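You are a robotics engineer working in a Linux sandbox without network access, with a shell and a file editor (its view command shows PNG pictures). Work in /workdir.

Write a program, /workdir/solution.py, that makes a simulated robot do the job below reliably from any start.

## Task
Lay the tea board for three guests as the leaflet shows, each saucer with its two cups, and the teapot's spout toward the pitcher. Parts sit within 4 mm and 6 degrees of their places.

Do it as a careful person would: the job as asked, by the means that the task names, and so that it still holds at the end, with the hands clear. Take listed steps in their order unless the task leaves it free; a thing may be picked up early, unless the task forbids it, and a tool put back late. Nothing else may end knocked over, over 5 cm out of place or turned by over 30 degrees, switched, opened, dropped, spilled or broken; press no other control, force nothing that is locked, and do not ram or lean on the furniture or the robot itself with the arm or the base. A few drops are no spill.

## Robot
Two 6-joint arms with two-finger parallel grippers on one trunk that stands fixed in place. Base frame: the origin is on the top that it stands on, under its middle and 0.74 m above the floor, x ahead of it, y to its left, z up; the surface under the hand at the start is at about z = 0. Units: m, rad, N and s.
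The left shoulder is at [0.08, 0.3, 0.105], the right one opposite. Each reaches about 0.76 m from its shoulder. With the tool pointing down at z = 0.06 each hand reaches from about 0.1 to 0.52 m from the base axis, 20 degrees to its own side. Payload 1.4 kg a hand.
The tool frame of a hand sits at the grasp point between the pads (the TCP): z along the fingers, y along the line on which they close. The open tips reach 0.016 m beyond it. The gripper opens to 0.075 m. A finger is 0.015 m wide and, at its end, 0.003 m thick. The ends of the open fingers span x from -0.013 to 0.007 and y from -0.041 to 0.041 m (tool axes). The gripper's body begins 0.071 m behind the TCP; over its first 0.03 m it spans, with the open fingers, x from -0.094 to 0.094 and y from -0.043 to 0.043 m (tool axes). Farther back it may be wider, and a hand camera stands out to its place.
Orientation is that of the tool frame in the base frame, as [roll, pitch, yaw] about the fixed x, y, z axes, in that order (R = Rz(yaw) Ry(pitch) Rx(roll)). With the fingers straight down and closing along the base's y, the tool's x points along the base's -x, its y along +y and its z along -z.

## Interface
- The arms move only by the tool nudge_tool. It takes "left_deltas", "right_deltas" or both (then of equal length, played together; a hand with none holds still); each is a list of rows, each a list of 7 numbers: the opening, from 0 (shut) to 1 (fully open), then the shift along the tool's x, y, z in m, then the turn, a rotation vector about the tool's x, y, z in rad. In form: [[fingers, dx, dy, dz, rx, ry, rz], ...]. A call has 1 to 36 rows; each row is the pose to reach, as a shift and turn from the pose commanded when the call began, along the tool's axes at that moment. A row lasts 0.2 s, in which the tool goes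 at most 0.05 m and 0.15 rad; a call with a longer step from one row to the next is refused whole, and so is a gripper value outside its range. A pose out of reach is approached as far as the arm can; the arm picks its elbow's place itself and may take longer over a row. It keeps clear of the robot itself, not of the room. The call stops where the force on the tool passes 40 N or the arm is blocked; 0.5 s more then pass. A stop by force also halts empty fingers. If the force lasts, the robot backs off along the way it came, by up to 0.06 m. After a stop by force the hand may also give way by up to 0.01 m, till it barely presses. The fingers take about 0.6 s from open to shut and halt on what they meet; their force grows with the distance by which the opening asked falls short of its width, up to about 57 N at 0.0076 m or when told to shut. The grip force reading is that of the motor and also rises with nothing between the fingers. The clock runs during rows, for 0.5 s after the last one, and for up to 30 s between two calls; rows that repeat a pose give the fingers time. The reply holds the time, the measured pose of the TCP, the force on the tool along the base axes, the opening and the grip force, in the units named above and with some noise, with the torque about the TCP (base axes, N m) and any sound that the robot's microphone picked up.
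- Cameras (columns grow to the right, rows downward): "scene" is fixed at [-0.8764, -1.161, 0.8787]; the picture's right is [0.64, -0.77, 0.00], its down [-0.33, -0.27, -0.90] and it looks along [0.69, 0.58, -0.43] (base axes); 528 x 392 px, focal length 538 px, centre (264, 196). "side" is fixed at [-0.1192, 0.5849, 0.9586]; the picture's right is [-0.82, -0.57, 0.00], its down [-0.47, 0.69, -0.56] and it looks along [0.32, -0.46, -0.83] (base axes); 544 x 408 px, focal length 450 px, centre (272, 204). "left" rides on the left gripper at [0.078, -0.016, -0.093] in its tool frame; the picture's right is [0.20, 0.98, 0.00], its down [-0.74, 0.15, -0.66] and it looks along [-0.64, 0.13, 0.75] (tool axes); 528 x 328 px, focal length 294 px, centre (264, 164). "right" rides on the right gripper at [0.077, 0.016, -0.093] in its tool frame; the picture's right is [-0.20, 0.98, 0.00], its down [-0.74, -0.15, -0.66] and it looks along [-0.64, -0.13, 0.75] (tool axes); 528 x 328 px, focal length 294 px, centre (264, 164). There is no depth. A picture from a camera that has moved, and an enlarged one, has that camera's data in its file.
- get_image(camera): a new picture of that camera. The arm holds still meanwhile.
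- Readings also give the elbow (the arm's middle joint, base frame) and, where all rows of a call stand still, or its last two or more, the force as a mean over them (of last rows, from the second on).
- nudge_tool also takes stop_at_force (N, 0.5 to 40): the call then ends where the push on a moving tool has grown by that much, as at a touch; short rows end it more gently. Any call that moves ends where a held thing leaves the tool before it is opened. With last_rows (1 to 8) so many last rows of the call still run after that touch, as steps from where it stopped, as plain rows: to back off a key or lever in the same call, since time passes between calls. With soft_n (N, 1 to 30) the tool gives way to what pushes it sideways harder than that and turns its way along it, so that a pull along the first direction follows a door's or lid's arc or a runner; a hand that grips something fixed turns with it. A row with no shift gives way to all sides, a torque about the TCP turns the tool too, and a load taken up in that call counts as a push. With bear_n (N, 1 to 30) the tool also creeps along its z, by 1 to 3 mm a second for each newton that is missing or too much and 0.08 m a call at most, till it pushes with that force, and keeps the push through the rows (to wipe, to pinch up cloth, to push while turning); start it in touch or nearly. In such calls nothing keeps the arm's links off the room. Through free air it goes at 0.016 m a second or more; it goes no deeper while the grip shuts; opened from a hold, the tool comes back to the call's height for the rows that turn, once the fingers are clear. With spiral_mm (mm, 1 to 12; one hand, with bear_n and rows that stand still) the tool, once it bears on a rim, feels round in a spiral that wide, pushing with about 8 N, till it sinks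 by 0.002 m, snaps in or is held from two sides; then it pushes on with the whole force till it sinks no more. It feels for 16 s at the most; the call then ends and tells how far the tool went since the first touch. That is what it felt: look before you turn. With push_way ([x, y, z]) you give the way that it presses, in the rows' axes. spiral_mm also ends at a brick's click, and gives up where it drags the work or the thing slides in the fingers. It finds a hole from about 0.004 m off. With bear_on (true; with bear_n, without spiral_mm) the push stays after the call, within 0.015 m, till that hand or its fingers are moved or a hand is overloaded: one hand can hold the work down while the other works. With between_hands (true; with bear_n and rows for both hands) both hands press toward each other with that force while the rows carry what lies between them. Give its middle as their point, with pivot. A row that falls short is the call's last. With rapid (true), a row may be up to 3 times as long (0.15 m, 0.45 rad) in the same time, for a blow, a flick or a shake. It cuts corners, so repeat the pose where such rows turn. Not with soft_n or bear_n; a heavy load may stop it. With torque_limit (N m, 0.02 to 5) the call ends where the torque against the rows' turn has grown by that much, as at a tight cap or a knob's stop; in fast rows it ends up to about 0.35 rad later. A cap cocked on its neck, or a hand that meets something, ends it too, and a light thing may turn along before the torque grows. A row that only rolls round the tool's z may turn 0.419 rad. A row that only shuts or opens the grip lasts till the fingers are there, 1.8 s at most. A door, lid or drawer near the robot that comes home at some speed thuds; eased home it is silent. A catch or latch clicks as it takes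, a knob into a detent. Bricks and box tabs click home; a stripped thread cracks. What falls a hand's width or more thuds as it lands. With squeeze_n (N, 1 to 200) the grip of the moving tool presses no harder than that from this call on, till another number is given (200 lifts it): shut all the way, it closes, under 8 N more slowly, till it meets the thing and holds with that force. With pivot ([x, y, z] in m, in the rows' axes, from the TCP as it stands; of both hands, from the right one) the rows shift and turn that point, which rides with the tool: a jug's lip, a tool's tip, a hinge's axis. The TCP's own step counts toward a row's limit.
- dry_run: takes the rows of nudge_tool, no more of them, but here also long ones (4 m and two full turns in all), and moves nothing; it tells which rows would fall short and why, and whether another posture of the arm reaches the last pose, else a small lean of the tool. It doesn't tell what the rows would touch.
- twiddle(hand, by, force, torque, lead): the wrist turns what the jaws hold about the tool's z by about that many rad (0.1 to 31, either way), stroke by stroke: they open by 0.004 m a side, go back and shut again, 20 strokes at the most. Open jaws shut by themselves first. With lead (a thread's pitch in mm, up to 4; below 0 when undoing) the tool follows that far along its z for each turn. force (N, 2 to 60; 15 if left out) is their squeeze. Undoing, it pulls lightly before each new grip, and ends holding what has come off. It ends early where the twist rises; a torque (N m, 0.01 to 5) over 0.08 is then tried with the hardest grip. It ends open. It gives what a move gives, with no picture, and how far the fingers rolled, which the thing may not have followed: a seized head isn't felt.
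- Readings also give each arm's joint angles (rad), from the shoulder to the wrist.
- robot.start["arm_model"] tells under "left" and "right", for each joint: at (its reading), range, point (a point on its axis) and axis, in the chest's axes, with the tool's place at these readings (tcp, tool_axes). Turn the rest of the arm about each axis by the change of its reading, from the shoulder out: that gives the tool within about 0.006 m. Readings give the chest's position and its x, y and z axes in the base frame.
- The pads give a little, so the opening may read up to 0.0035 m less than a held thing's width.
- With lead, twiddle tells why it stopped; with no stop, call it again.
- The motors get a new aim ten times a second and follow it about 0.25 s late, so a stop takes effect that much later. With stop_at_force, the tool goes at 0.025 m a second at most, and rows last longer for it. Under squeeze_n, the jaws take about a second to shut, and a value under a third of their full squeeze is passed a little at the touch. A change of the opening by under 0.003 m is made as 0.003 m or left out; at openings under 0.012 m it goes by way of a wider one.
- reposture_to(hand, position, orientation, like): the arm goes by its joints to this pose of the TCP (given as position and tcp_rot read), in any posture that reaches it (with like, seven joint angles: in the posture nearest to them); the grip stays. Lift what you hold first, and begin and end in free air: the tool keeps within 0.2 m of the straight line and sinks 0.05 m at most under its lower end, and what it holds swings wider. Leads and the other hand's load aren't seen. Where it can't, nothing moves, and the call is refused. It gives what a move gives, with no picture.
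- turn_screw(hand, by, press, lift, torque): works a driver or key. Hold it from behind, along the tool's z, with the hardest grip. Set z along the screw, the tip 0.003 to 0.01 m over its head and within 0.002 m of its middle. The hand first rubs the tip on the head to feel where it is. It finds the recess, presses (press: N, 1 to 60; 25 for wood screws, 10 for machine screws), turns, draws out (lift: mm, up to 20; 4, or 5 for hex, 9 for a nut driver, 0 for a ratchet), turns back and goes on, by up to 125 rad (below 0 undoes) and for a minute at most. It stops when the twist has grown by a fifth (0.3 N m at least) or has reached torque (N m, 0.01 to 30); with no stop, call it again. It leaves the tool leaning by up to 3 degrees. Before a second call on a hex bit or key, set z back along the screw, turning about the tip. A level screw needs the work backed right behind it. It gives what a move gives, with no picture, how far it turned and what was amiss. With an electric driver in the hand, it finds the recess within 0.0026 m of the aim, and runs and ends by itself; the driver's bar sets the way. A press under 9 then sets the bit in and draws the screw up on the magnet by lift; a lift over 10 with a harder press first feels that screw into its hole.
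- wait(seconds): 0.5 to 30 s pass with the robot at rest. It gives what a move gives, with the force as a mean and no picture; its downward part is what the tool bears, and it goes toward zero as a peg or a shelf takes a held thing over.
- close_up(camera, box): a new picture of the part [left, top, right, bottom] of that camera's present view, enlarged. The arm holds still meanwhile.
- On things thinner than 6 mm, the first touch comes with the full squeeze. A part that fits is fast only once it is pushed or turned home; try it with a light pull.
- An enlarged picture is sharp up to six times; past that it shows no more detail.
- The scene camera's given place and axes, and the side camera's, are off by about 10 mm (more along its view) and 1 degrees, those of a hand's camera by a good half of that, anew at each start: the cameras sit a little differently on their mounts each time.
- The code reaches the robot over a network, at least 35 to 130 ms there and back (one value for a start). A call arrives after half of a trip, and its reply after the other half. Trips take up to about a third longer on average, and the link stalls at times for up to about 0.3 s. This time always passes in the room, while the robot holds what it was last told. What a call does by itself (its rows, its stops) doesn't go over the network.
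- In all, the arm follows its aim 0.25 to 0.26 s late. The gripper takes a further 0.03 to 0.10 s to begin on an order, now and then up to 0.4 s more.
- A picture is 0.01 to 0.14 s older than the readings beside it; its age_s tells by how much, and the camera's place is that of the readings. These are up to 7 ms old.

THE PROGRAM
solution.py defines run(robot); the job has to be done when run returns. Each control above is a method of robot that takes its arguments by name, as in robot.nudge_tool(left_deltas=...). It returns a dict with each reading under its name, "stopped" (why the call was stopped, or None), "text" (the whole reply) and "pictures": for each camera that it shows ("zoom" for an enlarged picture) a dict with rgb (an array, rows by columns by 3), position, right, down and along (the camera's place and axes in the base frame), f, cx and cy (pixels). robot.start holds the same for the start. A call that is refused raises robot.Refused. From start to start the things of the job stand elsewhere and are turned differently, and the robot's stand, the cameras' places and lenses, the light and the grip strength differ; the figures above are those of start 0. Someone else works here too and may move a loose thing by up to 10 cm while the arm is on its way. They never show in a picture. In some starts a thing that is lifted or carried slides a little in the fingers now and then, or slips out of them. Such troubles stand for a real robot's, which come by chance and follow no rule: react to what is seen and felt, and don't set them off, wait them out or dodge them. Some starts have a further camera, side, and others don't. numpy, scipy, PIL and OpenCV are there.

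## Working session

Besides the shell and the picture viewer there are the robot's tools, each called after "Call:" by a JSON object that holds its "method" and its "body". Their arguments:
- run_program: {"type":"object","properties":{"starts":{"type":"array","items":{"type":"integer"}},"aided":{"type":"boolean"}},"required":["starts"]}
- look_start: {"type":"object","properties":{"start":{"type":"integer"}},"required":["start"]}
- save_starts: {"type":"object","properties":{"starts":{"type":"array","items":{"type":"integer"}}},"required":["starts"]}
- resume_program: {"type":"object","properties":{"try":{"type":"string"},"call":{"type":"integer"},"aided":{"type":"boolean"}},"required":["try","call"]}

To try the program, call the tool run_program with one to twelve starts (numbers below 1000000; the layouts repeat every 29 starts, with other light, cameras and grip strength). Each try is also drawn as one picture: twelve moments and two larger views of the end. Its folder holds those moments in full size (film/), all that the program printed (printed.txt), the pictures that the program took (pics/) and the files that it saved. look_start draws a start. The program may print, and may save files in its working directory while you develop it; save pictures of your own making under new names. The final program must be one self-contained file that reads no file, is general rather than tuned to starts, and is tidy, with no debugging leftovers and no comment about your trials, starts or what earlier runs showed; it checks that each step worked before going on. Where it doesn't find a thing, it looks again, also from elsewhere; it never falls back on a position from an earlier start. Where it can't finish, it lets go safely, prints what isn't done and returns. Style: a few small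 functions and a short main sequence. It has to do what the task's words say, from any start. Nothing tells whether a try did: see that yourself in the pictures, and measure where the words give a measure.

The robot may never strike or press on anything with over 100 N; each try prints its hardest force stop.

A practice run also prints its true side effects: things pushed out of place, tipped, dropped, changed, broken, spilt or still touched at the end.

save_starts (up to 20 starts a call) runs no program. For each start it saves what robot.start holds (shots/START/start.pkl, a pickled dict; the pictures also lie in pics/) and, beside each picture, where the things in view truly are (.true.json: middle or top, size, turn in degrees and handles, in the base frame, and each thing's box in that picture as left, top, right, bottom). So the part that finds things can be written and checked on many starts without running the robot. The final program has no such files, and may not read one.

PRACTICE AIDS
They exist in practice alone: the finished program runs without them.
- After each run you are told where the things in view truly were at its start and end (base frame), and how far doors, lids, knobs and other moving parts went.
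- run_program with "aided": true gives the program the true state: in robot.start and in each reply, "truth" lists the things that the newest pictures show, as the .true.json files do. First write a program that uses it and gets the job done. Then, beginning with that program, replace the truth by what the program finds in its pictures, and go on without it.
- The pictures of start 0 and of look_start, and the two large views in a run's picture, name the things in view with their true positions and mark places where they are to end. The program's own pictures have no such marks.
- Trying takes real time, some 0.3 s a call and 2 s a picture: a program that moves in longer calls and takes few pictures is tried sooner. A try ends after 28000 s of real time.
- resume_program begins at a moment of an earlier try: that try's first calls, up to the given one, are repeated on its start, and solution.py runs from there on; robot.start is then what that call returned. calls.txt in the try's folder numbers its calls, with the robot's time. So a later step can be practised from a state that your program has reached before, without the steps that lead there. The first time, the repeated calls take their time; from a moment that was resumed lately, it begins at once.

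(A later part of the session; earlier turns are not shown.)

```bash
cd /workdir/dev; cat src/p6_world.py
```

```text
# ---------------------------------------------------------------- the things

@dataclass
class Kind:
    """How a part is held and seated (mm), and what looks alike in it."""
    width: float = 0      # between the fingers
    depth: float = 0      # how far it sinks into its seat
    holds: tuple = ()     # where the fingertips take it as it rests, best first: (along its length, height)
    lean: float = 0       # by how many degrees the fingers may be out of level as they take it
    sides: int = 24       # from how many sides it can be taken
    ways: int = 1         # in how many turns it looks and fits alike; 0 for any
    faces: int = 1        # how many turns can be mistaken for one another
    drop: float = 0       # how far above its seat it is let go
    stick: float = 0      # for what rests lying: how far its middle is from its foot
    hollows: tuple = ()   # where fingertips can drag it: (along its length, height)
    waist: tuple = ()     # where else it can be taken when it has toppled: (width, height)
    squeeze: float = 20   # how hard it is held (N)

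    @cached_property
    def rest(self):
        """Its pose when it rests on the table at the origin."""
        return shift(z=6 * MM) @ spin(Y_AXIS, -np.pi / 2) @ shift(z=-self.stick * MM) if self.stick else np.eye(4)

    @cached_property
    def turns(self):
        """The turns that can be mistaken for one another, along its own axes."""
        return inv(self.rest) @ spin(Z_AXIS, np.linspace(0, 2 * np.pi, self.faces, endpoint=False)) @ self.rest

    @cached_property
    def alike(self):
        """The turns that make no difference."""
        return spin(Z_AXIS, np.linspace(0, 2 * np.pi, self.ways or 1, endpoint=False))

    @property
    def open_gap(self):
        return min((self.width + (11 if self.stick else 16)) * MM, FULL_GAP)

    @property
    def free_gap(self):
        return min((self.width + (24 if self.stick else 14)) * MM, FULL_GAP)

    def grips(self, leans=(0,)):
        """The hand's poses on it and their drawbacks. Those in one column hold it alike."""
        tilt, turn = np.arange(-45, 71, 5) * DEG, np.linspace(0, 2 * np.pi, self.sides, endpoint=False)[:, None]
        slide, tips = np.transpose(self.holds)[..., None, None] * MM
        lean = np.reshape(leans, (-1, 1, 1, 1, 1)) * self.lean * DEG
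        height = np.maximum(tips, 1.2 * MM + (self.open_gap / 2 + 3 * MM) * np.abs(np.sin(lean)))
        height = height + 6.7 * MM * np.cos(tilt) + 6 * MM * np.abs(np.sin(tilt))
        grips = flat(slide, 0, height, turn) @ spin(X_AXIS, lean) @ spin(Y_AXIS, np.pi - tilt) @ inv(PINCH)
        grips = self.alike[:, None, None, None] @ inv(self.rest) @ grips
        drawback = 10 * np.abs(slide - slide[0]) + 0.6 * (tips > tips[0]) + 4 * np.abs(lean)
        rows = len(leans) * (self.ways or self.sides)
        return grips.reshape(rows, -1, 4, 4), np.broadcast_to(drawback, grips.shape[:-2]).reshape(rows, -1)

    def clasps(self, shape):
        """The ways to take it along each of its axes when it has toppled: (its kind as taken that way, grips)."""
        around = spin(X_AXIS, [[0], [np.pi]]) @ spin(Y_AXIS, np.arange(0, 360, 10) * DEG) @ inv(PINCH)
        turns = np.linspace(0, np.pi, self.sides // 2, endpoint=False)[:, None, None]
        (slide, tips), (length, _, tallness) = self.holds[0], (shape.high - shape.low) / MM
        ways = [(tallness, shift(*shape.middle) @ spin(X_AXIS, np.pi / 2) @ around)]
        for width, height in filter(None, ((self.width, tips + 5), self.waist)):
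            across = inv(self.rest) @ flat(slide * MM, 0, height * MM, turns) @ around
            ways += [(width, across)] + [(length, spin(Z_AXIS, np.pi / 2) @ across)] * (self.sides == 2)
        for width, grips in ways:
            if width < 68:
                kind = replace(self, width=width, squeeze=40)
                fingers = np.vstack([finger_points(gap) for gap in ((width + 5) * MM, kind.open_gap)])
                yield kind, grips[shape.distance(moved(grips, fingers)).min(-1) > 0]

    def presses(self):
        """The poses of a shut hand whose tips are just over the floor of a hollow."""
        turn, lean, tilt = np.mgrid[0:360:15, -30:31:15, -30:61:10].reshape(3, -1, 1) * DEG
        x, floor = np.reshape(self.hollows, (-1, 2)).T * MM
        height = floor + 1 * MM + 5.5 * MM * np.abs(np.sin(tilt)) + 2.6 * MM * np.abs(np.sin(lean))
        presses = flat(x, 0, height, turn) @ spin(X_AXIS, lean) @ spin(Y_AXIS, np.pi - tilt) @ inv(TIP)
        return (inv(self.rest) @ presses).reshape(-1, 4, 4)


FULL_GAP = 0.075
PINCH, TIP = shift(z=9 * MM), shift(0.6 * MM, 0, 15.7 * MM)
KINDS = {
    "board": Kind(faces=2),
    "pan": Kind(58, 17, ((0, 23), (25, 23)), lean=6, sides=2, ways=2, hollows=((0, 3.4),), squeeze=40),
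    "grate": Kind(58, 6, ((0, 8.3), (25, 8.3)), lean=5, sides=2, ways=2, hollows=((0, 13),), squeeze=40),
    "teapot": Kind(52, 4.5, ((0, 51), (0, 54)), faces=6, waist=(43, -2)),
    "infuser": Kind(52, 38, ((0, 39), (0, 41)), ways=0, waist=(42.6, 20)),
    "lid": Kind(14, 7, ((0, 20), (0, 24)), ways=0, waist=(52, 8.5)),
    "pitcher": Kind(57, 5, ((0, 52), (0, 59)), faces=10, waist=(57, 32)),
    "strainer": Kind(58, 7, ((0, 11.5), (0, 13.5)), ways=0, hollows=((0, 3.3),)),
    "block": Kind(30, 11, ((0, 35), (16, 35), (0, 43)), lean=14, sides=2, ways=2, waist=(30, 22), squeeze=45),
    "scoop": Kind(12, 40, ((24, 2.5), (7, 2.5), (33, 2.5), (-5, 2.5)), lean=16, sides=2, faces=2, drop=22, stick=69, hollows=((0, 12),)),
    "brush": Kind(12, 40, ((3, 2.5), (-14, 2.5)), lean=16, sides=2, ways=4, faces=2, drop=22, stick=48, hollows=((0, 12),)),
    "saucer": Kind(50, 4.5, ((0, 7.5), (-22, 7.5), (22, 7.5)), lean=5, sides=2, faces=2,
                   hollows=((22, 9.2), (-27, 9.2)), squeeze=40),
    "aroma cup": Kind(31, 5, ((0, 37), (0, 44)), lean=10, ways=0, waist=(31, 25)),
    "tasting cup": Kind(46, 5, ((0, 20), (0, 24)), ways=0, hollows=((0, 7),), waist=(45, 17)),
}
IN_FINGERS = np.array([1.2 * MM, 0.5 * MM, 1.2 * MM, 1.2 * DEG, 2.5 * DEG, 1.2 * DEG])
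ON_TABLE = np.array([1.2 * MM, 1.2 * MM, 0, 0, 0, 2.5 * DEG])
ON_SEAT, FALLEN = spread(1 * MM, 1.2 * DEG), spread(1.2 * MM, 2.5 * DEG)
IN_SEAT = np.array([0.4 * MM, 0.4 * MM, 0.2 * MM, 0.2 * DEG, 0.2 * DEG, 1 * DEG])


class Thing(Frame):
    """A part with its pose, and the seat on another part where it belongs."""

    def __init__(self, filter, name, colour, support=None, seat=None):
        super().__init__(filter, np.eye(4), np.zeros(6))
        self.name, self.colour, self.support, self.seat = name, colour, support, seat
        model = next(key for key in SHAPES if name.endswith(key))
        self.shape, self.tinted, self.kind = SHAPES[model], TINTED.get(model, SHAPES[model]), KINDS[model]
        self.known = self.placed = self.held = self.fallen = False
        self.seen_at = None

    @property
    def target(self):
        return self.support.pose @ self.seat

    @property
    def middle(self):
        return moved(self.pose, self.shape.middle[None])[0]

    @property
    def up(self):
        """Where the side points that is on top when it rests."""
        ups = (self.pose @ self.kind.alike @ inv(self.kind.rest))[:, :3, 2]
        return ups[ups[:, 2].argmax()]

    @property
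    def toppled(self):
        return self.parent is None and self.up[2] < np.cos(25 * DEG)

    @property
    def way_up(self):
        """How far it has to rise to be clear of what it stands on or in."""
        return 0.015 + (self.kind.depth * MM if self.parent else 0.02 * self.fallen)

    def fits(self, allowance=1.0, height=0.0):
        """Whether it is in its seat, or that high over it."""
        miss = np.abs(step_of(inv(self.target @ shift(z=height)) @ self.pose))
        lifted = miss[2] + miss[3:5] @ self.shape.foot[::-1]
        errors = np.hypot(*miss[:2]), lifted, np.hypot(*miss[3:5]), miss[5] * (self.kind.ways > 0)
        return (errors < allowance * spread(2.8 * MM, 3.5 * DEG)[1:5]).all()

    def is_seated(self, allowance=1.0):
        return self.known and self.parent is self.support and self.fits(allowance)

    def play(self):
        """The covariance of a small chance shift, as far as what bears it lets it go."""
        if self.held:
            return about(inv(self.local) @ PINCH, IN_FINGERS)
        if self.parent:
            return about(np.eye(4), IN_SEAT if self.placed else ON_SEAT)
        if self.fallen:
            return about(shift(*self.shape.middle), FALLEN * np.r_[[1] * 5, self.kind.ways > 0])
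        return about(inv(self.kind.rest), ON_TABLE * np.r_[[1] * 5, self.kind.ways > 0])

    def turn(self, turn):
        """Takes it to be turned another way."""
        self.local = self.local @ turn
        self.filter.replace(self.span, adjoint(inv(turn)) @ np.eye(len(self.filter.cov))[self.span])

    def hold(self, hand, level, grip):
        """Fixes it to a hand that has taken it near the grip `level`, which is like `grip`, and has squared it."""
        miss = step_of(inv(self.pose @ level @ PINCH) @ hand.pose @ PINCH) * [1, 0, 1, 0, 1, 0]
        self.parent, self.local = hand, PINCH @ inv(grip @ PINCH @ pose_of(miss))
        self.held, self.placed, self.fallen = True, False, False
        self.filter.reset(self.span, self.play())

    def release(self, support):
        """Leaves it on its support, or else on the table."""
        pose, self.held = self.pose, False
        if support:
            self.bed()
        elif self.lie_at(pose, FALLEN).up[2] > np.cos(10 * DEG):
            self.rest_at(pose, ON_TABLE)

    def rest_at(self, pose, sigma):
        """Takes it to rest on the table, near a pose."""
        spot = max(pose @ self.kind.alike @ inv(self.kind.rest), key=lambda spot: spot[2, 2].round(3))
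        self.parent, self.local, self.fallen = None, flat(*spot[:2, 3], 0, heading(spot)) @ self.kind.rest, False
        sigma = sigma * np.r_[[1] * 5, self.kind.ways > 0] + spread(0.2 * MM, 0.002)
        self.filter.reset(self.span, about(inv(self.kind.rest), sigma))
        return self

    def lie_at(self, pose, sigma):
        """Takes it to have fallen, and to lie on anything, near a pose."""
        self.parent, self.local, self.fallen = None, pose, True
        self.filter.reset(self.span, about(inv(pose) @ shift(*self.middle), sigma))
        return self

    def bed(self):
        """Takes it to lie in its seat; a round seat leaves it its turn."""
        turn = heading(inv(self.target) @ self.pose) * (self.kind.sides > 2)
        self.parent, self.local = self.support, self.seat @ spin(Z_AXIS, turn)
        self.filter.reset(self.span, about(np.eye(4), 1.6 * IN_SEAT))

    def lose(self):
        self.seen_at = self.local = self.pose
        self.parent, self.known, self.placed, self.held = None, False, False, False


def table_setting(filter):
    """The board and its parts, in the leaflet's order."""
    things = {"board": Thing(filter, "board", RED)}

    def add(name, colour, support, x=0.0, y=0.0, z=0.0, yaw=0.0):
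        things[name] = Thing(filter, name, colour, things[support], flat(x * MM, y * MM, z * MM, yaw * DEG))

    add("pan", GREY, "board", 42, 25, 8, -90)
    add("grate", YELLOW, "pan", z=23.7)
    add("teapot", RED, "grate", z=13)
    add("infuser", GREY, "teapot", z=22.8)
    add("lid", RED, "infuser", z=41)
    add("pitcher", YELLOW, "board", 42, -118, 20, 90)
    add("strainer", RED, "pitcher", z=58.8)
    add("block", RED, "board", 42, 140, 14)
    add("scoop", YELLOW, "block", 18, z=10, yaw=180)
    add("brush", YELLOW, "block", -18, z=10)
    guests = (("green", GREEN, 113), ("white", GREY, 0), ("blue", BLUE, -113))
    for guest, colour, y in guests:
        add(f"{guest} saucer", colour, "board", -60, y, 20.5, -90)
    for cup, x in (("aroma cup", -27), ("tasting cup", 22)):
        for guest, colour, _ in guests:
            add(f"{guest} {cup}", colour, f"{guest} saucer", x, z=9.2)
    return things


# ---------------------------------------------------------------- seeing

CELL = 5 * MM
GROUND = np.mgrid[-0.2:0.9:CELL, -1:1:CELL, 0:1].T[0]
ANYWHERE = np.array([0.1, 0.1, 0, 0, 0, 1.0])
GUESSED = np.array([7 * MM, 7 * MM, 0, 0, 0, 0.2])
TUMBLED = np.array([6 * MM, 6 * MM, 10 * MM, 0.25, 0.25, 0.25])
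TUMBLES = np.array([[spin(Z_AXIS, yaw * DEG) @ spin(Y_AXIS, tilt * DEG) @ spin(Z_AXIS, roll * DEG) for roll in (0, 90, 180, 270)]
                    for tilt in (0, 55, 90, 125, 180) for yaw in range(0, 360 if tilt % 180 else 90, 30)])
ASTRAY = np.diag(spread(2.5 * MM, 0.5 * DEG) ** 2)


def footprint(shape, pose, cell, size):
    """The shape from above, in a square picture centred on the origin."""
    mask = np.zeros((size, size), np.uint8)
    for lump in shape.lumps:
        corners = np.round((moved(pose, lump)[:, :2] / cell + size // 2) * 16).astype(np.int32)
        cv2.fillConvexPoly(mask, cv2.convexHull(corners), 1, shift=4)
    return mask


def is_apart(point, others, distance):
    return all(np.linalg.norm((point - other)[:2]) > distance for other in others)


def overlong(mask, thing):
    """The patches of a mask on the ground's grid that are too long to be the thing."""
    _, blobs, sizes, _ = cv2.connectedComponentsWithStats(mask.astype(np.uint8))
    return mask & (np.hypot(*sizes.T[2:4]) * CELL > 2.6 * thing.shape.radius + 0.06)[blobs]


def from_above(view, image, level, beyond):
    """A picture of the view's size, laid onto the ground's grid at a height."""
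    points = moved(view.room, GROUND + [0, 0, level])
    at = np.where(view.contains(points)[..., None], view.pixels(points), -9).astype(np.float32)
    return cv2.remap(image.astype(np.float32), at, None, cv2.INTER_LINEAR, borderValue=beyond)


class World:
    """What is known of the things, and how pictures add to it."""

    def __init__(self):
        self.filter = Filter()
        self.things = table_setting(self.filter)
        self.fixtures = [(FOOT, shift(0.06, y)) for y in (-0.3, 0.3)] + [(POLE, np.eye(4))]

    def known(self, but=None):
        return [thing for thing in self.things.values() if thing.known and thing is not but]

    def solids(self, but=None):
        return self.fixtures + [(thing.shape, thing.pose) for thing in self.known(but)]

    def near(self, point, also):
        """The things worth a look from a point, the largest first."""
        ranges = {thing: np.linalg.norm(thing.middle - point) - thing.shape.radius for thing in self.known()}
        near = [thing for thing in sorted(ranges, key=ranges.get)[:7] if ranges[thing] < 0.2]
        return sorted((thing for thing in ranges if thing in near or thing in also), key=lambda t: -t.shape.radius)

    def top_of(self, thing):
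        """The thing itself if nothing stands on it, else what has to come off first."""
        return next((self.top_of(other) for other in self.known() if other.parent is thing), thing)

    def neighbour(self, thing):
        """What has to go first to make room round a thing; parts in their seats go only for one that has fallen."""
< truncated lines 293-317 >
...norm(moved(pose, thing.shape.middle[None]))
        nearer = [(s, T) for s, T in screens if np.linalg.norm(moved(T, s.middle[None])) + s.radius / 2 < depth
                  or s is PALM or s in FINGER_SCREENS.values()]
        outline, own = view.silhouette([(thing.tinted, pose)]), view.colours == thing.colour
        inside = outline & ~view.silhouette(nearer)
        blobs = cv2.connectedComponents((own & (inside | ~view.silhouette(screens))).astype(np.uint8))[1]
        spill = np.sum(np.isin(blobs, blobs[inside & own]) & ~outline)
        return np.sum(inside & own) / (inside.sum() + 1), spill / (inside.sum() + spill + 1)

    def measure(self, view, thing):
        """Fits the thing's edges near where it is expected; None if the view shows too little of it."""
        pose, prior = self.expected(view, thing, thing.shape)
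        if not view.contains(moved(pose, thing.shape.skin)).any():
            return None
        fit = fit_edges(view, thing.shape, pose, 2 * prior, self.screens(view, thing))
        if fit:
            fit.surprise = fit.step @ np.linalg.solve(prior, fit.step)
        return fit

    def refine(self, views, thing):
        """Corrects the estimates by each view that bears them out: the count of edges and the merit in each."""
        outcome = {}
        for view in views:
            fit = self.measure(view, thing)
            telling = fit and fit.count > 16 * np.log(fit.doubt)
            outcome[view] = (fit.count, fit.hits - max(fit.surprise - 12, 0) / 150) if telling else (0, 0)
            if outcome[view][1] > 0.5:
                self.accept(view, thing, thing.shape, fit)
        return outcome

    def track(self, views, thing, anew=False):
        """Refines the thing's pose; anew, also which way it faces. True if it is seen, False if it is missed."""
        start, (same, *others) = self.filter.save(), thing.kind.turns
        counts, merits = np.transpose(list(self.refine(views, thing).values()))
        if not counts.any():
            return None
        weights, options = np.minimum(counts, 150), [(merits, same, 0, self.filter.save())]
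        doubtful = bool(counts.sum() > 60 and (anew or merits[counts > 0].min() < 0.78))
        telling = np.flatnonzero(counts > 0.4 * weights.max())
        leaders = {telling[0], telling[merits[telling].argmin()]}
        trials = [*product([same], (2.5, 6), leaders)] * doubtful + [(turn, 5, telling[0]) for turn in others] * anew
        for turn, shifts, first in trials:
            self.filter.load(start)
            thing.turn(turn)
            thing.loosen(thing.play() * shifts ** 2)
            for arm, *_ in views[0].stances:
                arm.hand.loosen(ASTRAY * (not thing.held and not views[0].anchored))
            outcome = self.refine(views[first:] + views[:first], thing)
            shown, merits = np.transpose([outcome[view] for view in views])
            options.append((merits * np.minimum(1.3 * shown / (counts + 1), 1), turn, shifts, self.filter.save()))
        scores, turned, shifts = np.transpose([(np.average(np.maximum(merits, 0.5), weights=weights), turn is not same, shifts)
                                               for merits, turn, shifts, _ in options])
        scores[1:] *= scores[1:] > (0.7 if scores[0] > 0.55 else 0.6)
        if scores.max() < scores[turned == 0].max() + 0.03:
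            scores -= turned + 0.032 * np.sqrt(shifts)
        merits, *_, state = options[scores.argmax()]
        seen = np.average(merits, weights=weights) > 0.5
        self.filter.load(state if seen else start)
        note("track", thing, seen, counts, options, scores.argmax(), start)
        views[0].anchored |= seen and not thing.held
        return bool(seen) if seen or counts.sum() > 60 else None

    def guesses(self, view, thing):
        """Spots where a patch of the thing's colour and outline lies on bare table: (score, pose in the room)."""
        own, bare = view.colours == thing.colour, view.colours == TABLE
        evidence = np.dstack([1.0 * own - bare, 2.0 * bare - 1])
        evidence[view.silhouette(self.screens(view, thing))] = 0, 0.6
        level = moved(thing.kind.rest, thing.shape.skin)[:, 2].max() * 0.6
        ground = from_above(view, evidence, level, (0, 0.3))
        coloured = ground[..., 0] > 0
        bulky = ndimage.binary_opening(coloured, iterations=1 + int(thing.kind.width / 20))
        ground[overlong(coloured, thing) & ~(bulky & ~overlong(bulky, thing)), 0] = 0
        left, top, width, height = cv2.boundingRect((ground[..., 0] > 0.9).astype(np.uint8))
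        if not width:
            return []
        size = int(thing.shape.radius / CELL) + 5
        box = np.s_[max(top - size, 0):top + height + size, max(left - size, 0):left + width + size]
        yaws, scores = np.arange(0, np.pi, np.pi / 16) if thing.kind.ways else [0.0], []
        for yaw in yaws:
            inside = footprint(thing.tinted, spin(Z_AXIS, yaw) @ thing.kind.rest, CELL, 2 * size + 1)
            ring = cv2.dilate(inside, np.ones((7, 7))) - cv2.dilate(inside, np.ones((3, 3)))
            fill, clear = (cv2.filter2D(ground[box][..., k], -1, mask / mask.sum(), borderType=cv2.BORDER_CONSTANT)
                           for k, mask in enumerate((inside, ring)))
            scores.append((fill > 0.1) * (fill + clear))
        best, turn = np.max(scores, 0), np.argmax(scores, 0)
        peaks = (best > 0.7) & (best == cv2.dilate(best, np.ones((size, size))))
        return [(best[i, j], flat(*GROUND[box][i, j], yaws[turn[i, j]]) @ thing.kind.rest) for i, j in np.argwhere(peaks)]

    def patches(self, thing, views):
        """Points where the views agree on a patch of the thing's colour that nothing known explains."""
        levels, votes = np.arange(0.005, 0.14, 0.01), 0
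        other_colours = [other.shape for other in self.known() if other.colour != thing.colour]
        for view in views:
            screens = [screen for screen in self.screens(view, thing) if screen[0] is not SHAPES["board"]]
            own = (view.colours == thing.colour) & ((thing.colour != RED) | (view.hues[0] > 0.3))
            evidence = 1.0 * (own & ~view.silhouette(screen for screen in screens if screen[0] not in other_colours))
            evidence -= ~own & ~view.silhouette(screens)
            votes += np.dstack([from_above(view, evidence, level, 0) for level in levels])
        blobs = ndimage.value_indices(ndimage.label(votes > 0.55 * len(views))[0], ignore_value=0).values()
        blobs = [np.c_[GROUND[i, j, :2], levels[k]][k < k.min() + 7] for i, j, k in blobs]
        blobs = [blob for blob in blobs if len(blob) > 20 and np.ptp(blob, axis=0).max() < 2.6 * thing.shape.radius + 0.09]
        return [blob.mean(0) for blob in sorted(blobs, key=len, reverse=True)[:3]]

    def clues(self, thing, views):
        """Points at which the thing seems to stand, or where its colour shows."""
        standing = sorted(self.candidates(thing, views), key=lambda candidate: -candidate[0])
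        points = [moved(inv(view.room) @ seen, thing.shape.middle[None])[0] for merit, _, view, seen in standing if merit > 0.3]
        points = (self.patches(thing, views) if thing.support else []) + points
        return [point for k, point in enumerate(points) if is_apart(point, points[:k], 0.03)]

    def try_pose(self, view, thing):
        """Fits the thing near a guessed pose: (merit, pose in the room)."""
        seen, prior = self.expected(view, thing, thing.shape)
        fit = fit_edges(view, thing.shape, seen, prior, self.screens(view, thing))
        if not fit:
            return 0.0, thing.local
        seen = seen @ pose_of(fit.step)
        shown = fit.count / (len(view.edges(thing.shape, seen, [])[0]) + 1)
        shown *= view.contains(moved(seen, thing.shape.skin)).mean()
        return fit.hits * min(1, 0.6 + 0.5 * shown), thing.local @ pose_of(fit.step)

    def verify(self, views, thing):
        """How well the views bear out the thing's pose, by its edges and its colour."""
        counts, merits = [10], [0]
        for view in views:
            if fit := self.measure(view, thing):
                fill, spill = self.colour_match(view, thing, fit)
                counts.append(fit.count)
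                merits.append(fit.hits - 0.5 * (1 - fill) - 1.3 * spill)
        return np.average(merits, weights=counts), sum(counts)

    def candidates(self, thing, views):
        """The likeliest places of the thing on the table: (merit, thing, view, pose in that camera's frame)."""
        guesses = []
        for _, pose, view in sorted(((*g, v) for v in views for g in self.guesses(v, thing)), key=lambda g: -g[0]):
            if len(guesses) < 6 and sum(np.linalg.norm((pose - other)[:3, 3]) < 0.04 for other, _ in guesses) < 2:
                guesses.append((pose, view))
        for guess, view in guesses:
            merit, pose = best_of(self.try_pose(view, thing.rest_at(guess @ turn, GUESSED)) for turn in thing.kind.turns)
            if merit > 0.45:
                yield self.verify(views, thing.rest_at(pose, GUESSED / 3))[0], thing, view, view.room @ pose

    def find(self, things, views, least=0.25):
        """Looks for the things anywhere on the table; a spot goes to the one that fits it best."""
        found = [candidate for thing in things for candidate in self.candidates(thing, views)]
        for merit, thing, view, seen in sorted(found, key=lambda candidate: -candidate[0]):
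            pose = inv(view.room) @ seen
            middle = moved(pose, thing.shape.middle[None])
            taken = any(np.linalg.norm(middle - other.middle) < 0.03 for other in self.known())
            taken |= any(shape.distance(moved(inv(place), middle)) < 3 * MM for shape, place in self.solids())
            note("find", view, thing, merit, thing.known, taken, pose)
            if merit > least and not thing.known and not taken:
                self.settle(view, thing, pose)
                shown = {other: other.contains(moved(other.room @ pose, thing.shape.skin)).sum() for other in views}
                self.refine(sorted((other for other in views if other is not view), key=shown.get, reverse=True), thing)

    def identify(self, thing, views, points):
        """Looks whether the thing stands, or lies any way at one of the points; the pose that explains most edges counts."""
        start = self.filter.save()
        self.find([thing], views, 0.35)
        merit, count = self.verify(views, thing) if thing.known else (0, 0)
        note("fallen", thing, merit, count)
        if merit > 0.8 or not thing.support:
            return
        options = [(max(1.25 * (merit - 0.4) * count, 25), self.filter.save())]
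        turns = TUMBLES[:, :4 if thing.kind.ways else 1].reshape(-1, 4, 4) @ shift(*-thing.shape.middle)
        for point, k in product(points, range(len(views))):
            self.filter.load(start)
            fits = [self.try_pose(views[k], thing.lie_at(pose, TUMBLED)) for pose in shift(*point) @ turns]
            for _ in range(4):
                pose = best_of(fits)[1]
                fits = [(merit * (other[:3, 2] @ pose[:3, 2] < 0.95), other) for merit, other in fits]
                self.filter.load(start)
                self.refine(views[k:] + views[:k], thing.lie_at(pose, TUMBLED / 2))
                thing.known, (merit, count) = True, self.verify(views, thing)
                note("fallen", thing, merit, count)
                options.append(((merit - 0.4) * count, self.filter.save()))
        self.filter.load(best_of(options)[1])

    def find_seated(self, thing, views):
        """Looks whether all of the views show a lost thing on its seat."""
        for view in views:
            self.track([view], self.things["board"])
        start = self.filter.save()
        thing.parent, thing.local = thing.support, thing.seat
        self.filter.reset(thing.span, thing.play() * 9)
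        seen = self.track(views, thing, anew=True)
        fits = [(view, fit) for view in views if (fit := self.measure(view, thing)) and fit.count > 40]
        note("seated", thing, seen, [(fit.count, fit.hits, self.colour_match(view, thing, fit)[0]) for view, fit in fits])
        if seen and len(fits) > 1 and all(fit.hits > 0.6 and self.colour_match(view, thing, fit)[0] > 0.25 for view, fit in fits):
            thing.known = True
        else:
            self.filter.load(start)

    def settle(self, view, thing, pose):
        """Takes a pose that was fitted in the view as that of a thing at rest on the table."""
        thing.rest_at(pose, ANYWHERE)
        thing.known = True
        seen = view.room @ pose
        fit = fit_edges(view, thing.shape, seen, np.diag(spread(0.3 * MM, 0.005) ** 2), self.screens(view, thing))
        if fit:
            fit.pull += fit.info @ step_of(inv(thing.local) @ pose)
            self.accept(view, thing, thing.shape, fit)

    def find_leaflet(self, views):
        """Adds the leaflet as an obstacle, by the line behind the board where its white foot meets the table."""
        white = 0
        for view in views:
            paper = 1.0 * np.isin(view.colours, (GREY, BLUE)) - (view.colours == TABLE)
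            white += from_above(view, paper * ~view.silhouette(self.screens(view, None)), 0, 0)
        board = self.things["board"].pose
        x, y, _ = np.moveaxis(moved(inv(board), GROUND), -1, 0)
        behind = (np.abs(x - 0.25) < 0.15) & (np.abs(y) < 0.2)
        yaws, scores = heading(board) + np.arange(-12, 13) * DEG, []
        for yaw in yaws:
            x, y, _ = np.moveaxis(moved(spin(Z_AXIS, -yaw), np.mgrid[-50:51, -50:51, 0:1].T[0] * CELL), -1, 0)
            line = (np.abs(x) < 0.012) * (np.abs(y) < 0.24) * np.where((x > 0) & (np.abs(y) < 0.21), 1.0, -1.0)
            scores.append(cv2.filter2D(np.clip(white, -1, 1), -1, line) * behind)
        turn, i, j = np.unravel_index(np.argmax(scores), np.shape(scores))
        note("leaflet", np.max(scores))
        self.fixtures.append((LEAFLET, flat(*GROUND[i, j], yaws[turn])))

    def check_fingers(self, arm):
        """Locates the camera on its hand by the fingers that its first picture shows."""
        view = View(arm.camera, arm.camera.first, [arm])
        for side, finger in arm.fingers.items():
            pose, prior = self.expected(view, finger, FINGERS[side])
            fit = fit_edges(view, FINGERS[side], pose, prior, [(PALM, inv(arm.camera.local))])
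            if fit and fit.hits > 0.5:
                self.accept(view, finger, FINGERS[side], fit)


def fit_doubt(view, shape, pose):
    """The covariance that is left in a perfect fit, by flaws of the model and of the picture."""
    sight = shape.middle - inv(pose)[:3, 3]
    distance = np.linalg.norm(sight)
    blur = 0.15 * MM + 0.25 * distance / view.focal
    cov = np.diag(spread(blur, 1.5 * blur / shape.radius) ** 2)
    cov[:3, :3] += np.outer(sight, sight) * (blur / shape.radius) ** 2
    centre = adjoint(shift(*shape.middle))
    return centre @ cov @ centre.T
```

```bash
cd /workdir/dev; sed -n 288,320p src/p6_world.py; cat src/p8_plan.py
```

```text
        """The thing itself if nothing stands on it, else what has to come off first."""
        return next((self.top_of(other) for other in self.known() if other.parent is thing), thing)

    def neighbour(self, thing):
        """What has to go first to make room round a thing; parts in their seats go only for one that has fallen."""
        points = moved(thing.pose, thing.shape.skin)
        gaps = {other: other.shape.distance(moved(inv(other.pose), points)).min() for other in self.known(but=thing)
                if other.support and (thing.fallen or not other.placed)}
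        return next((self.top_of(other) for other in sorted(gaps, key=gaps.get) if gaps[other] < 0.05), thing)

    def screens(self, view, thing):
        """Whatever else may hide the thing, in the camera's frame."""
        room = view.room
        others = self.solids(but=thing) + [screen for arm, _, gap in view.stances for screen in arm.screens(gap)]
        return [(shape, room @ pose) for shape, pose in others]

    def expected(self, view, frame, shape):
        """A shape's pose in the camera's frame, and that pose's covariance."""
        pose, rows = view.room @ frame.pose, frame.motion_from(view.camera)
        return pose, rows @ self.filter.cov @ rows.T + fit_doubt(view, shape, pose)

    def accept(self, view, frame, shape, fit):
        """Corrects all estimates by a fit that began at the frame's expected pose."""
        soften = np.linalg.inv(np.eye(6) + fit.info @ fit_doubt(view, shape, view.room @ frame.pose))
        self.filter.update(frame.motion_from(view.camera), soften @ fit.info, soften @ fit.pull)

    def colour_match(self, view, thing, fit):
        """How much of the thing's fitted outline has its colour, and how much of that patch spills over."""
        pose, screens = view.room @ thing.pose @ pose_of(fit.step), self.screens(view, thing)
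        depth = np.linalg.norm(moved(pose, thing.shape.middle[None]))
        nearer = [(s, T) for s, T in screens if np.linalg.norm(moved(T, s.middle[None])) + s.radius / 2 < depth
                  or s is PALM or s in FINGER_SCREENS.values()]
        outline, own = view.silhouette([(thing.tinted, pose)]), view.colours == thing.colour
# ---------------------------------------------------------------- planning

SCAN = ([[(turn + 22) * DEG, 0, 0, 1.4, -0.7, -1.57] for turn in (85, 46, 7, -32, -70)]
        + [[(turn - 22) * DEG, 0, 0, 1.4, 0.7, 1.57] for turn in (-45, -9, 27, 63, 99)])
PARK = SCAN[-1]


class Relief:
    """The obstacles' heights over the table, widened by each of several margins."""
    CELL, CORNER, SIZE = 2.5 * MM, np.array([-0.4, -1.1]), np.array([560, 880])
    MARGINS = np.array([0.3, 1, 2, 3, 4, 6, 8])

    def __init__(self, solids):
        layers = []
        for cloud in (moved(pose, cloud) for shape, pose in solids for cloud in shape.clouds):
            cells = np.round((cloud[:, :2] - self.CORNER) / self.CELL * 16).astype(np.int32)
            levels = np.linspace(cloud[:, 2].min(), cloud[:, 2].max(), int(np.ptp(cloud[:, 2]) / (3 * MM)) + 2)
            layers += [(top, cv2.convexHull(cells[cloud[:, 2] >= level])) for level, top in zip(levels, levels[1:])]
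        self.heights = np.zeros(self.SIZE[::-1], np.float32)
        for top, outline in sorted(layers, key=lambda layer: layer[0]):
            cv2.fillConvexPoly(self.heights, outline, top, shift=4)
        discs = (np.hypot(*np.mgrid[-8:9, -8:9]) <= r + 0.3 for r in self.MARGINS)
        self.widened = np.dstack([cv2.dilate(self.heights, disc.astype(np.uint8)) for disc in discs])

    def cells(self, points):
        cells = np.clip(((points[..., :2] - self.CORNER) / self.CELL + 0.5).astype(int), 0, self.SIZE - 1)
        return cells[..., 1], cells[..., 0]

    def room(self, clouds, below, arm=None):
        """How far each cloud of points is to the side of whatever comes within `below` of its height."""
        clear = (clouds[..., 2:] - below > self.widened[self.cells(clouds)]).all(-2)
        if arm:
            parked = shift(0.06, -0.3 * arm.sign) @ spin(Z_AXIS, -arm.sign * PARK[0])
            clear &= PARKED_ARM.distance(moved(inv(parked), clouds[..., ::7, :])).min(-1)[..., None] > self.MARGINS * self.CELL
        return (clear * self.MARGINS).max(-1) * self.CELL


def ways_out(arm, posture):
    """Postures above a posture, and above and nearer to the arm's foot."""
    hand = arm.links(posture)[6]
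    inward = arm.base[:2, 3] - hand[:2, 3]
    inward -= unit(inward) * min(np.linalg.norm(inward), 0.3)
    up = np.maximum(np.arange(0.1, 0.33, 0.04) - hand[2, 3], 0.02)
    hands = [shift(*share * inward, up) @ hand for share in (0, 0.25, 1)] + [standoff(hand)[None]]
    folded = [[posture[0], -0.2, -0.2, 1.4, 0, posture[5]]]
    return np.clip(np.vstack([arm.joints(np.vstack(hands)), folded]), LIMITS[0] + 0.03, LIMITS[1] - 0.03)


def plan_route(world, arm, goal):
    """Postures that lead the arm and its load over everything to the goal posture."""
    relief, body = Relief(world.solids(but=arm.load)), arm.body(max(arm.gap, arm.opening * FULL_GAP))
    if arm.load:
        body = np.vstack([body, moved(arm.load.local, arm.load.shape.skin)])
    postures = np.vstack([arm.q, goal, ways_out(arm, arm.q), ways_out(arm, goal)])
    hands = arm.links(postures)[:, 6, :3, 3]
    costs = 0.15 + np.abs(postures - postures[:, None]).max(-1) + 2 * np.linalg.norm(hands - hands[:, None], axis=-1)

    def tolls(i, j):
        """What a leg costs for each margin from things and table that it doesn't keep; less is asked near the ends."""
        q = np.linspace(postures[i], postures[j], int(np.abs(postures[i] - postures[j]).max() / 0.04) + 4)
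        cloud, away = arm.cloud(q, body), arm.links(q)[:, 6, :3, 3] - hands[:2, None]
        for margin, toll in ((0.02, 2), (0.012, 4), (0.006, 8), (0.0025, 30)):
            margins = np.minimum(0.3 * np.linalg.norm(away, axis=-1).min(0), margin)
            floor = np.minimum(2 * np.linalg.norm(away[..., :2], axis=-1).min(0), 0.005 + 4 * margin) - 3 * MM
            room = np.minimum(relief.room(cloud, margins[:, None, None], arm), arm.headroom(q))
            tight = (room < margins - 2 * MM) | (cloud[..., 2].min(1) < floor)
            if not tight.any():
                return
            yield toll * (1 + tight.sum() / 10)

    checked = set()
    while True:
        route, onward = [0], dijkstra(costs, indices=1, return_predecessors=True)[1]
        while route[-1] != 1:
            route.append(onward[route[-1]])
        leg = next((leg for leg in zip(route, route[1:]) if leg not in checked), None)
        if leg is None:
            note("route", arm, route, tolls)
            return postures[route[1:]]
        checked |= {leg, leg[::-1]}
        costs[leg] = costs[leg[::-1]] = costs[leg] + sum(tolls(*leg))


def lookouts(world, arms, point):
    """Postures that have a point in a camera's picture, best in its middle, from different sides: (arm, posture)."""
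    relief, options = Relief(world.solids()), []
    turns, tilts = np.arange(0, 360, 20)[:, None] * DEG, np.arange(-20, 51, 10) * DEG
    aims = shift(*point) @ spin(Z_AXIS, turns) @ spin(Y_AXIS, np.pi - tilts)
    for arm, (right, down) in product(arms, ((0, 0), (-0.14, -0.06), (0.14, -0.06), (0, -0.1))):
        postures = arm.joints(aims @ shift(*-(arm.camera.local @ shift(right, down, 0.3))[:3, 3]))
        easy = (leeway(postures) > 0.05) & (arm.headroom(postures) > 0.012) & (arm.sign * postures[..., 0] > -1.2)
        for i, j in np.argwhere(easy):
            drawback = tilts[j] + 0.02 / leeway(postures[i, j]) + 10 * np.hypot(right, down)
            options.append((drawback, turns[i, 0], arm, postures[i, j]))
    chosen = []
    for _, turn, arm, posture in sorted(options, key=lambda option: option[0]):
        if all(np.cos(turn - other) < 0.7 for other in chosen):
            if relief.room(arm.cloud(posture, arm.body(FULL_GAP)), 0.03, arm) > 0.019:
                chosen.append(turn)
                yield arm, posture


def effort(arm, hands, gap, lift, relief, most=2000, below=0.5 * MM):
    """How awkward each of the hand's poses is, with its ways in and out; infinite where it can't be had."""
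    ways = np.stack([hands, standoff(hands, 0.4), standoff(hands), shift(z=lift) @ hands]).reshape(4, -1, 4, 4)
    near = np.flatnonzero(leeway(arm.joints(ways[0])) > 0.005)
    postures = arm.joints(ways[:, near])
    headroom = arm.headroom(postures).min(0)
    slack = leeway(postures).min(0) * (headroom > 0)
    tilt, across = np.arccos(-ways[0, near, 2, 2].clip(-1, 1)), np.maximum(-arm.sign * postures[0, :, 0] - 0.8, 0)
    strain = 0.02 / np.maximum(slack, 1e-9) + 0.4 * tilt ** 2 + across + 200 * np.maximum(0.012 - headroom, 0)
    for tried in arm.tried:
        strain += 0.8 * np.exp(-np.sum(((ways[0, near] - tried) / [0.6, 0.6, 0.6, 0.04]) ** 2, (1, 2)))
    cost, body = np.full(ways.shape[1], np.inf), arm.body(gap)
    for k in np.argsort(strain)[:min(most, np.sum(slack > 0.005))]:
        room = relief.room(arm.cloud(postures[:3, k], body), below, arm).min()
        cost[near[k]] = strain[k] + 2.5 * MM / room if room else np.inf
    return cost.reshape(hands.shape[:-2])


@dataclass
class Move:
    """An arm takes a thing at `pick` and sets it down, held at `grip`, on its seat or else at `spot`."""
    cost: float
    arm: Arm
    pick: np.ndarray
    level: np.ndarray
    grip: np.ndarray
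    spot: np.ndarray = None
    kind: Kind = None


def best_move(arm, picks, first, grips, last, spot=None):
    """The easiest move, from the efforts of the grips at both of its ends."""
    costs = first.min(0) + last.min(0)
    k = costs.argmin()
    i, j = first[:, k].argmin(), last[:, k].argmin()
    return Move(costs[k], arm, picks[i, k], grips[i % len(grips), k], grips[j, k], spot)


def room_at(thing, poses, relief):
    """How far the thing would be from everything else at each of these poses."""
    return relief.room(moved(poses, thinned(thing.shape.skin, 12 * MM)) * [1, 1, 0], -0.1 * MM)


def free_spots(world, thing, relief, attitude):
    """Poses, in random order, in which the thing can be set down on bare table, well away from its edges."""
    x, y, yaw = np.random.default_rng(0).uniform([0.12, -0.4, 0], [0.52, 0.4, 2 * np.pi], (3000, 3)).T
    spots = flat(x, y, 0, yaw) @ attitude
    return spots[(room_at(thing, spots, relief) > 0.014) & (np.abs(y - world.things["board"].pose[1, 3]) < 0.55)]


def nearest_spot(world, arm):
    """A spot on the table where an arm can easily set down what it holds."""
    thing, relief = arm.load, Relief(world.solids(but=arm.load))
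    rest, gap = thing.kind.rest, thing.kind.free_gap
    thing.turn(min(thing.kind.alike, key=lambda turn: (rest @ inv(thing.local @ turn))[2, 2]))
    lowest = moved(rest @ inv(thing.local), arm.body(gap))[:, 2].min()
    spots = shift(z=max(-lowest, 0)) @ free_spots(world, thing, relief, rest)
    costs = effort(arm, shift(z=4 * MM) @ spots @ inv(thing.local), gap, 0.02, relief, most=300)
    if not np.isfinite(costs).any():
        raise Failed(f"there is no room for the {thing.name}")
    return spots[np.argmin(costs + 2 * np.linalg.norm(spots[:, :3, 3] - thing.middle, axis=1))]


def surroundings(world, thing):
    """What the open hand keeps clear of as it takes a thing: the thing too, unless it may overhang the fingers."""
    overhangs = thing.toppled or thing.kind.stick and thing.parent
    itself = [] if overhangs else [(thing.shape, shift(z=2 * MM) @ thing.pose)]
    return Relief(world.solids(but=thing) + itself)


def snugness(arm, thing, grips):
    """How much more awkward than the best each grip is, by the room that the resting thing leaves the open hand."""
    rest, body = thing.kind.rest, arm.body(thing.kind.open_gap)
    room = Relief([(thing.shape, shift(z=2 * MM) @ rest)]).room(moved(rest @ grips, body), 0.5 * MM)
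    costs = 2.5 * MM / np.maximum(room, 1 * MM)
    return np.where(room > 1 * MM, costs - costs.min(), np.inf)


def plan_move(world, arms, thing, aside=False):
    """The move that takes the thing to its seat or, failing that, to a spot from where one does."""
    if thing.toppled:
        return plan_righting(world, arms, thing)
    kind, relief, around = thing.kind, Relief(world.solids(but=thing)), surroundings(world, thing)
    grips, _ = kind.grips()
    picks, drawbacks = kind.grips((0, -0.5, 0.5, -1, 1) if kind.lean else (0,))
    here = {arm: effort(arm, thing.pose @ picks, kind.open_gap, thing.way_up, around) + drawbacks for arm in arms}
    there = {arm: effort(arm, shift(z=kind.drop * MM) @ thing.target @ grips, kind.free_gap, 0.055, relief)
             for arm in arms}
    best = min((best_move(arm, picks, here[arm], grips, there[arm]) for arm in arms), key=lambda move: move.cost)
    best.cost = np.inf if aside else best.cost

    def leg(spot, ends):
        """The easiest move between a spot and the place where the grips have the efforts `ends`."""
        moves = []
        for arm in arms:
            some = np.argsort(ends[arm].min(0))[:min(12, np.isfinite(ends[arm].min(0)).sum())]
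            costs = effort(arm, spot @ grips[:, some], kind.free_gap, 0.02, relief, most=6)
            if np.isfinite(costs).any():
                moves.append(best_move(arm, picks[:, some], ends[arm][:, some], grips[:, some], costs, spot))
        return min(moves, key=lambda move: move.cost, default=None)

    later = {arm: there[arm] + snugness(arm, thing, grips[0]) for arm in arms}
    least = sum(min(costs.min() for costs in ends.values()) for ends in (here, later)) + 1.6
    for spot in free_spots(world, thing, relief, kind.rest)[:400] if best.cost > least else []:
        second = leg(spot, later)
        first = second and second.cost + 1 < best.cost and leg(spot, here)
        if first and first.cost + second.cost + 0.6 < best.cost:
            best, first.cost = first, first.cost + second.cost + 0.6
        if best.cost < least + 0.3:
            break
    note("plan", thing, here, there, best)
    return best


def attitudes(thing):
    """Poses in which a toppled thing is let go, with drawbacks: upright, turned so that it tips on, or as it lies."""
    angle, axes = np.arccos(thing.up[2]), [unit(np.cross(thing.up, [0, 0, 1]))]
    turns = [(angle, axes[0], 0, 0)]
    if angle > 160 * DEG and not thing.kind.stick:
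        axes = (spin(Z_AXIS, np.arange(0, 360, 30) * DEG) @ thing.pose)[:, :3, 0]
    if angle > 100 * DEG or thing.kind.stick:
        tall = moved(thing.kind.rest, thing.shape.skin)[:, 2].max() > 0.025
        turns += [(75 * DEG, axis, 0, 2) if tall else (0.6 * angle, axis, 0.018, 2) for axis in axes]
    for turn, axis, height, drawback in turns + [(0, axes[0], 0, 4)]:
        attitude = pose_of(np.r_[0, 0, 0, turn * axis]) @ shift(*-thing.middle) @ thing.pose
        attitude[2, 3] += height - moved(attitude, np.vstack(thing.shape.lumps))[:, 2].min()
        yield attitude, drawback + 50 * moved(attitude, thing.shape.middle[None])[0, 2]


def plan_righting(world, arms, thing):
    """The move that stands a toppled thing up, or gets it to where it can be stood up."""
    relief, moves = Relief(world.solids(but=thing)), [Move(np.inf, *[None] * 4)]
    clasps, body = list(thing.kind.clasps(thing.shape)), thinned(arms[0].body(FULL_GAP), 10 * MM)
    *turned, (unturned, _) = options = list(attitudes(thing))

    def over_table(attitude, grips):
        return grips[moved(attitude @ grips, body)[..., 2].min(-1) > 0]

    def ease_of_turning(spot):
        return min(effort(arm, spot @ turning, FULL_GAP, 0.02, relief, most=3).min(initial=np.inf) for arm in arms)

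    turning = np.vstack([over_table(attitude, over_table(unturned, grips)) for attitude, _ in turned for _, grips in clasps])
    for attitude, drawback in options:
        spots = free_spots(world, thing, relief, attitude)[:80]
        later = drawback + np.array([ease_of_turning(spot) if attitude is unturned else 0.0 for spot in spots])
        good = later < later.min(initial=np.inf) + 0.4
        spots, later = spots[good], later[good]
        for arm, (kind, grips) in product(arms, clasps):
            grips = over_table(attitude, grips)
            picks = effort(arm, thing.pose @ grips, kind.open_gap, thing.way_up, relief)
            picks += 3 * np.abs((thing.pose @ grips)[:, 2, 1])
            for k in np.argsort(picks)[:min(20, np.isfinite(picks).sum() * len(spots))]:
                costs = picks[k] + later + effort(arm, spots @ grips[k], kind.free_gap, 0.02, relief, most=4)
                moves.append(Move(costs.min(), arm, *[grips[k]] * 3, spots[costs.argmin()], kind))
    best = min(moves, key=lambda move: move.cost)
    note("righting", thing, best)
    return best


def plan_drag(world, arms, thing, move):
    """How fingertips, pressed onto a thing, drag it to where it is far easier to take: (arm, press, way), or None."""
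    kind, relief, best = thing.kind, Relief(world.solids(but=thing)), (np.inf, None)
    if thing.parent or thing.fallen or not kind.hollows:
        return None
    if move.cost < np.inf:
        best = effort(move.arm, thing.pose @ move.pick, kind.open_gap, 0.02, relief) - 1, None
    presses, grips = kind.presses(), kind.grips()[0]
    presses = presses[thing.shape.distance(moved(presses, thinned(arms[0].body(0), 4 * MM))).min(-1) > 0]
    at_start = {arm: effort(arm, thing.pose @ presses, 0, 0.02, relief) for arm in arms}
    for turn, far in product(np.arange(0, 360, 20) * DEG, (0.03, 0.06, 0.09)):
        way = shift(*np.outer([np.cos(turn), np.sin(turn)], np.linspace(0, far, 5))) @ thing.pose
        room = room_at(thing, way, relief)
        if room.min() < min(room[0], 0.005) or room[-1] < 0.007 or way[-1, 0, 3] < 0.12:
            continue
        taking = min(effort(arm, way[-1] @ grips, kind.open_gap, 0.02, relief, most=60).min() for arm in arms)
        for arm in arms:
            some = np.argsort(at_start[arm])[:20]
            costs = np.max([at_start[arm][some], *effort(arm, way[[2, 4], None] @ presses[some], 0, 0.02, relief)], 0)
            option = costs.min() + taking + 3 * far, (arm, presses[some[costs.argmin()]], way[-1] @ inv(way[0]))
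            best = min(best, option, key=lambda option: option[0])
    note("drag", thing, best)
    return best[1]
```

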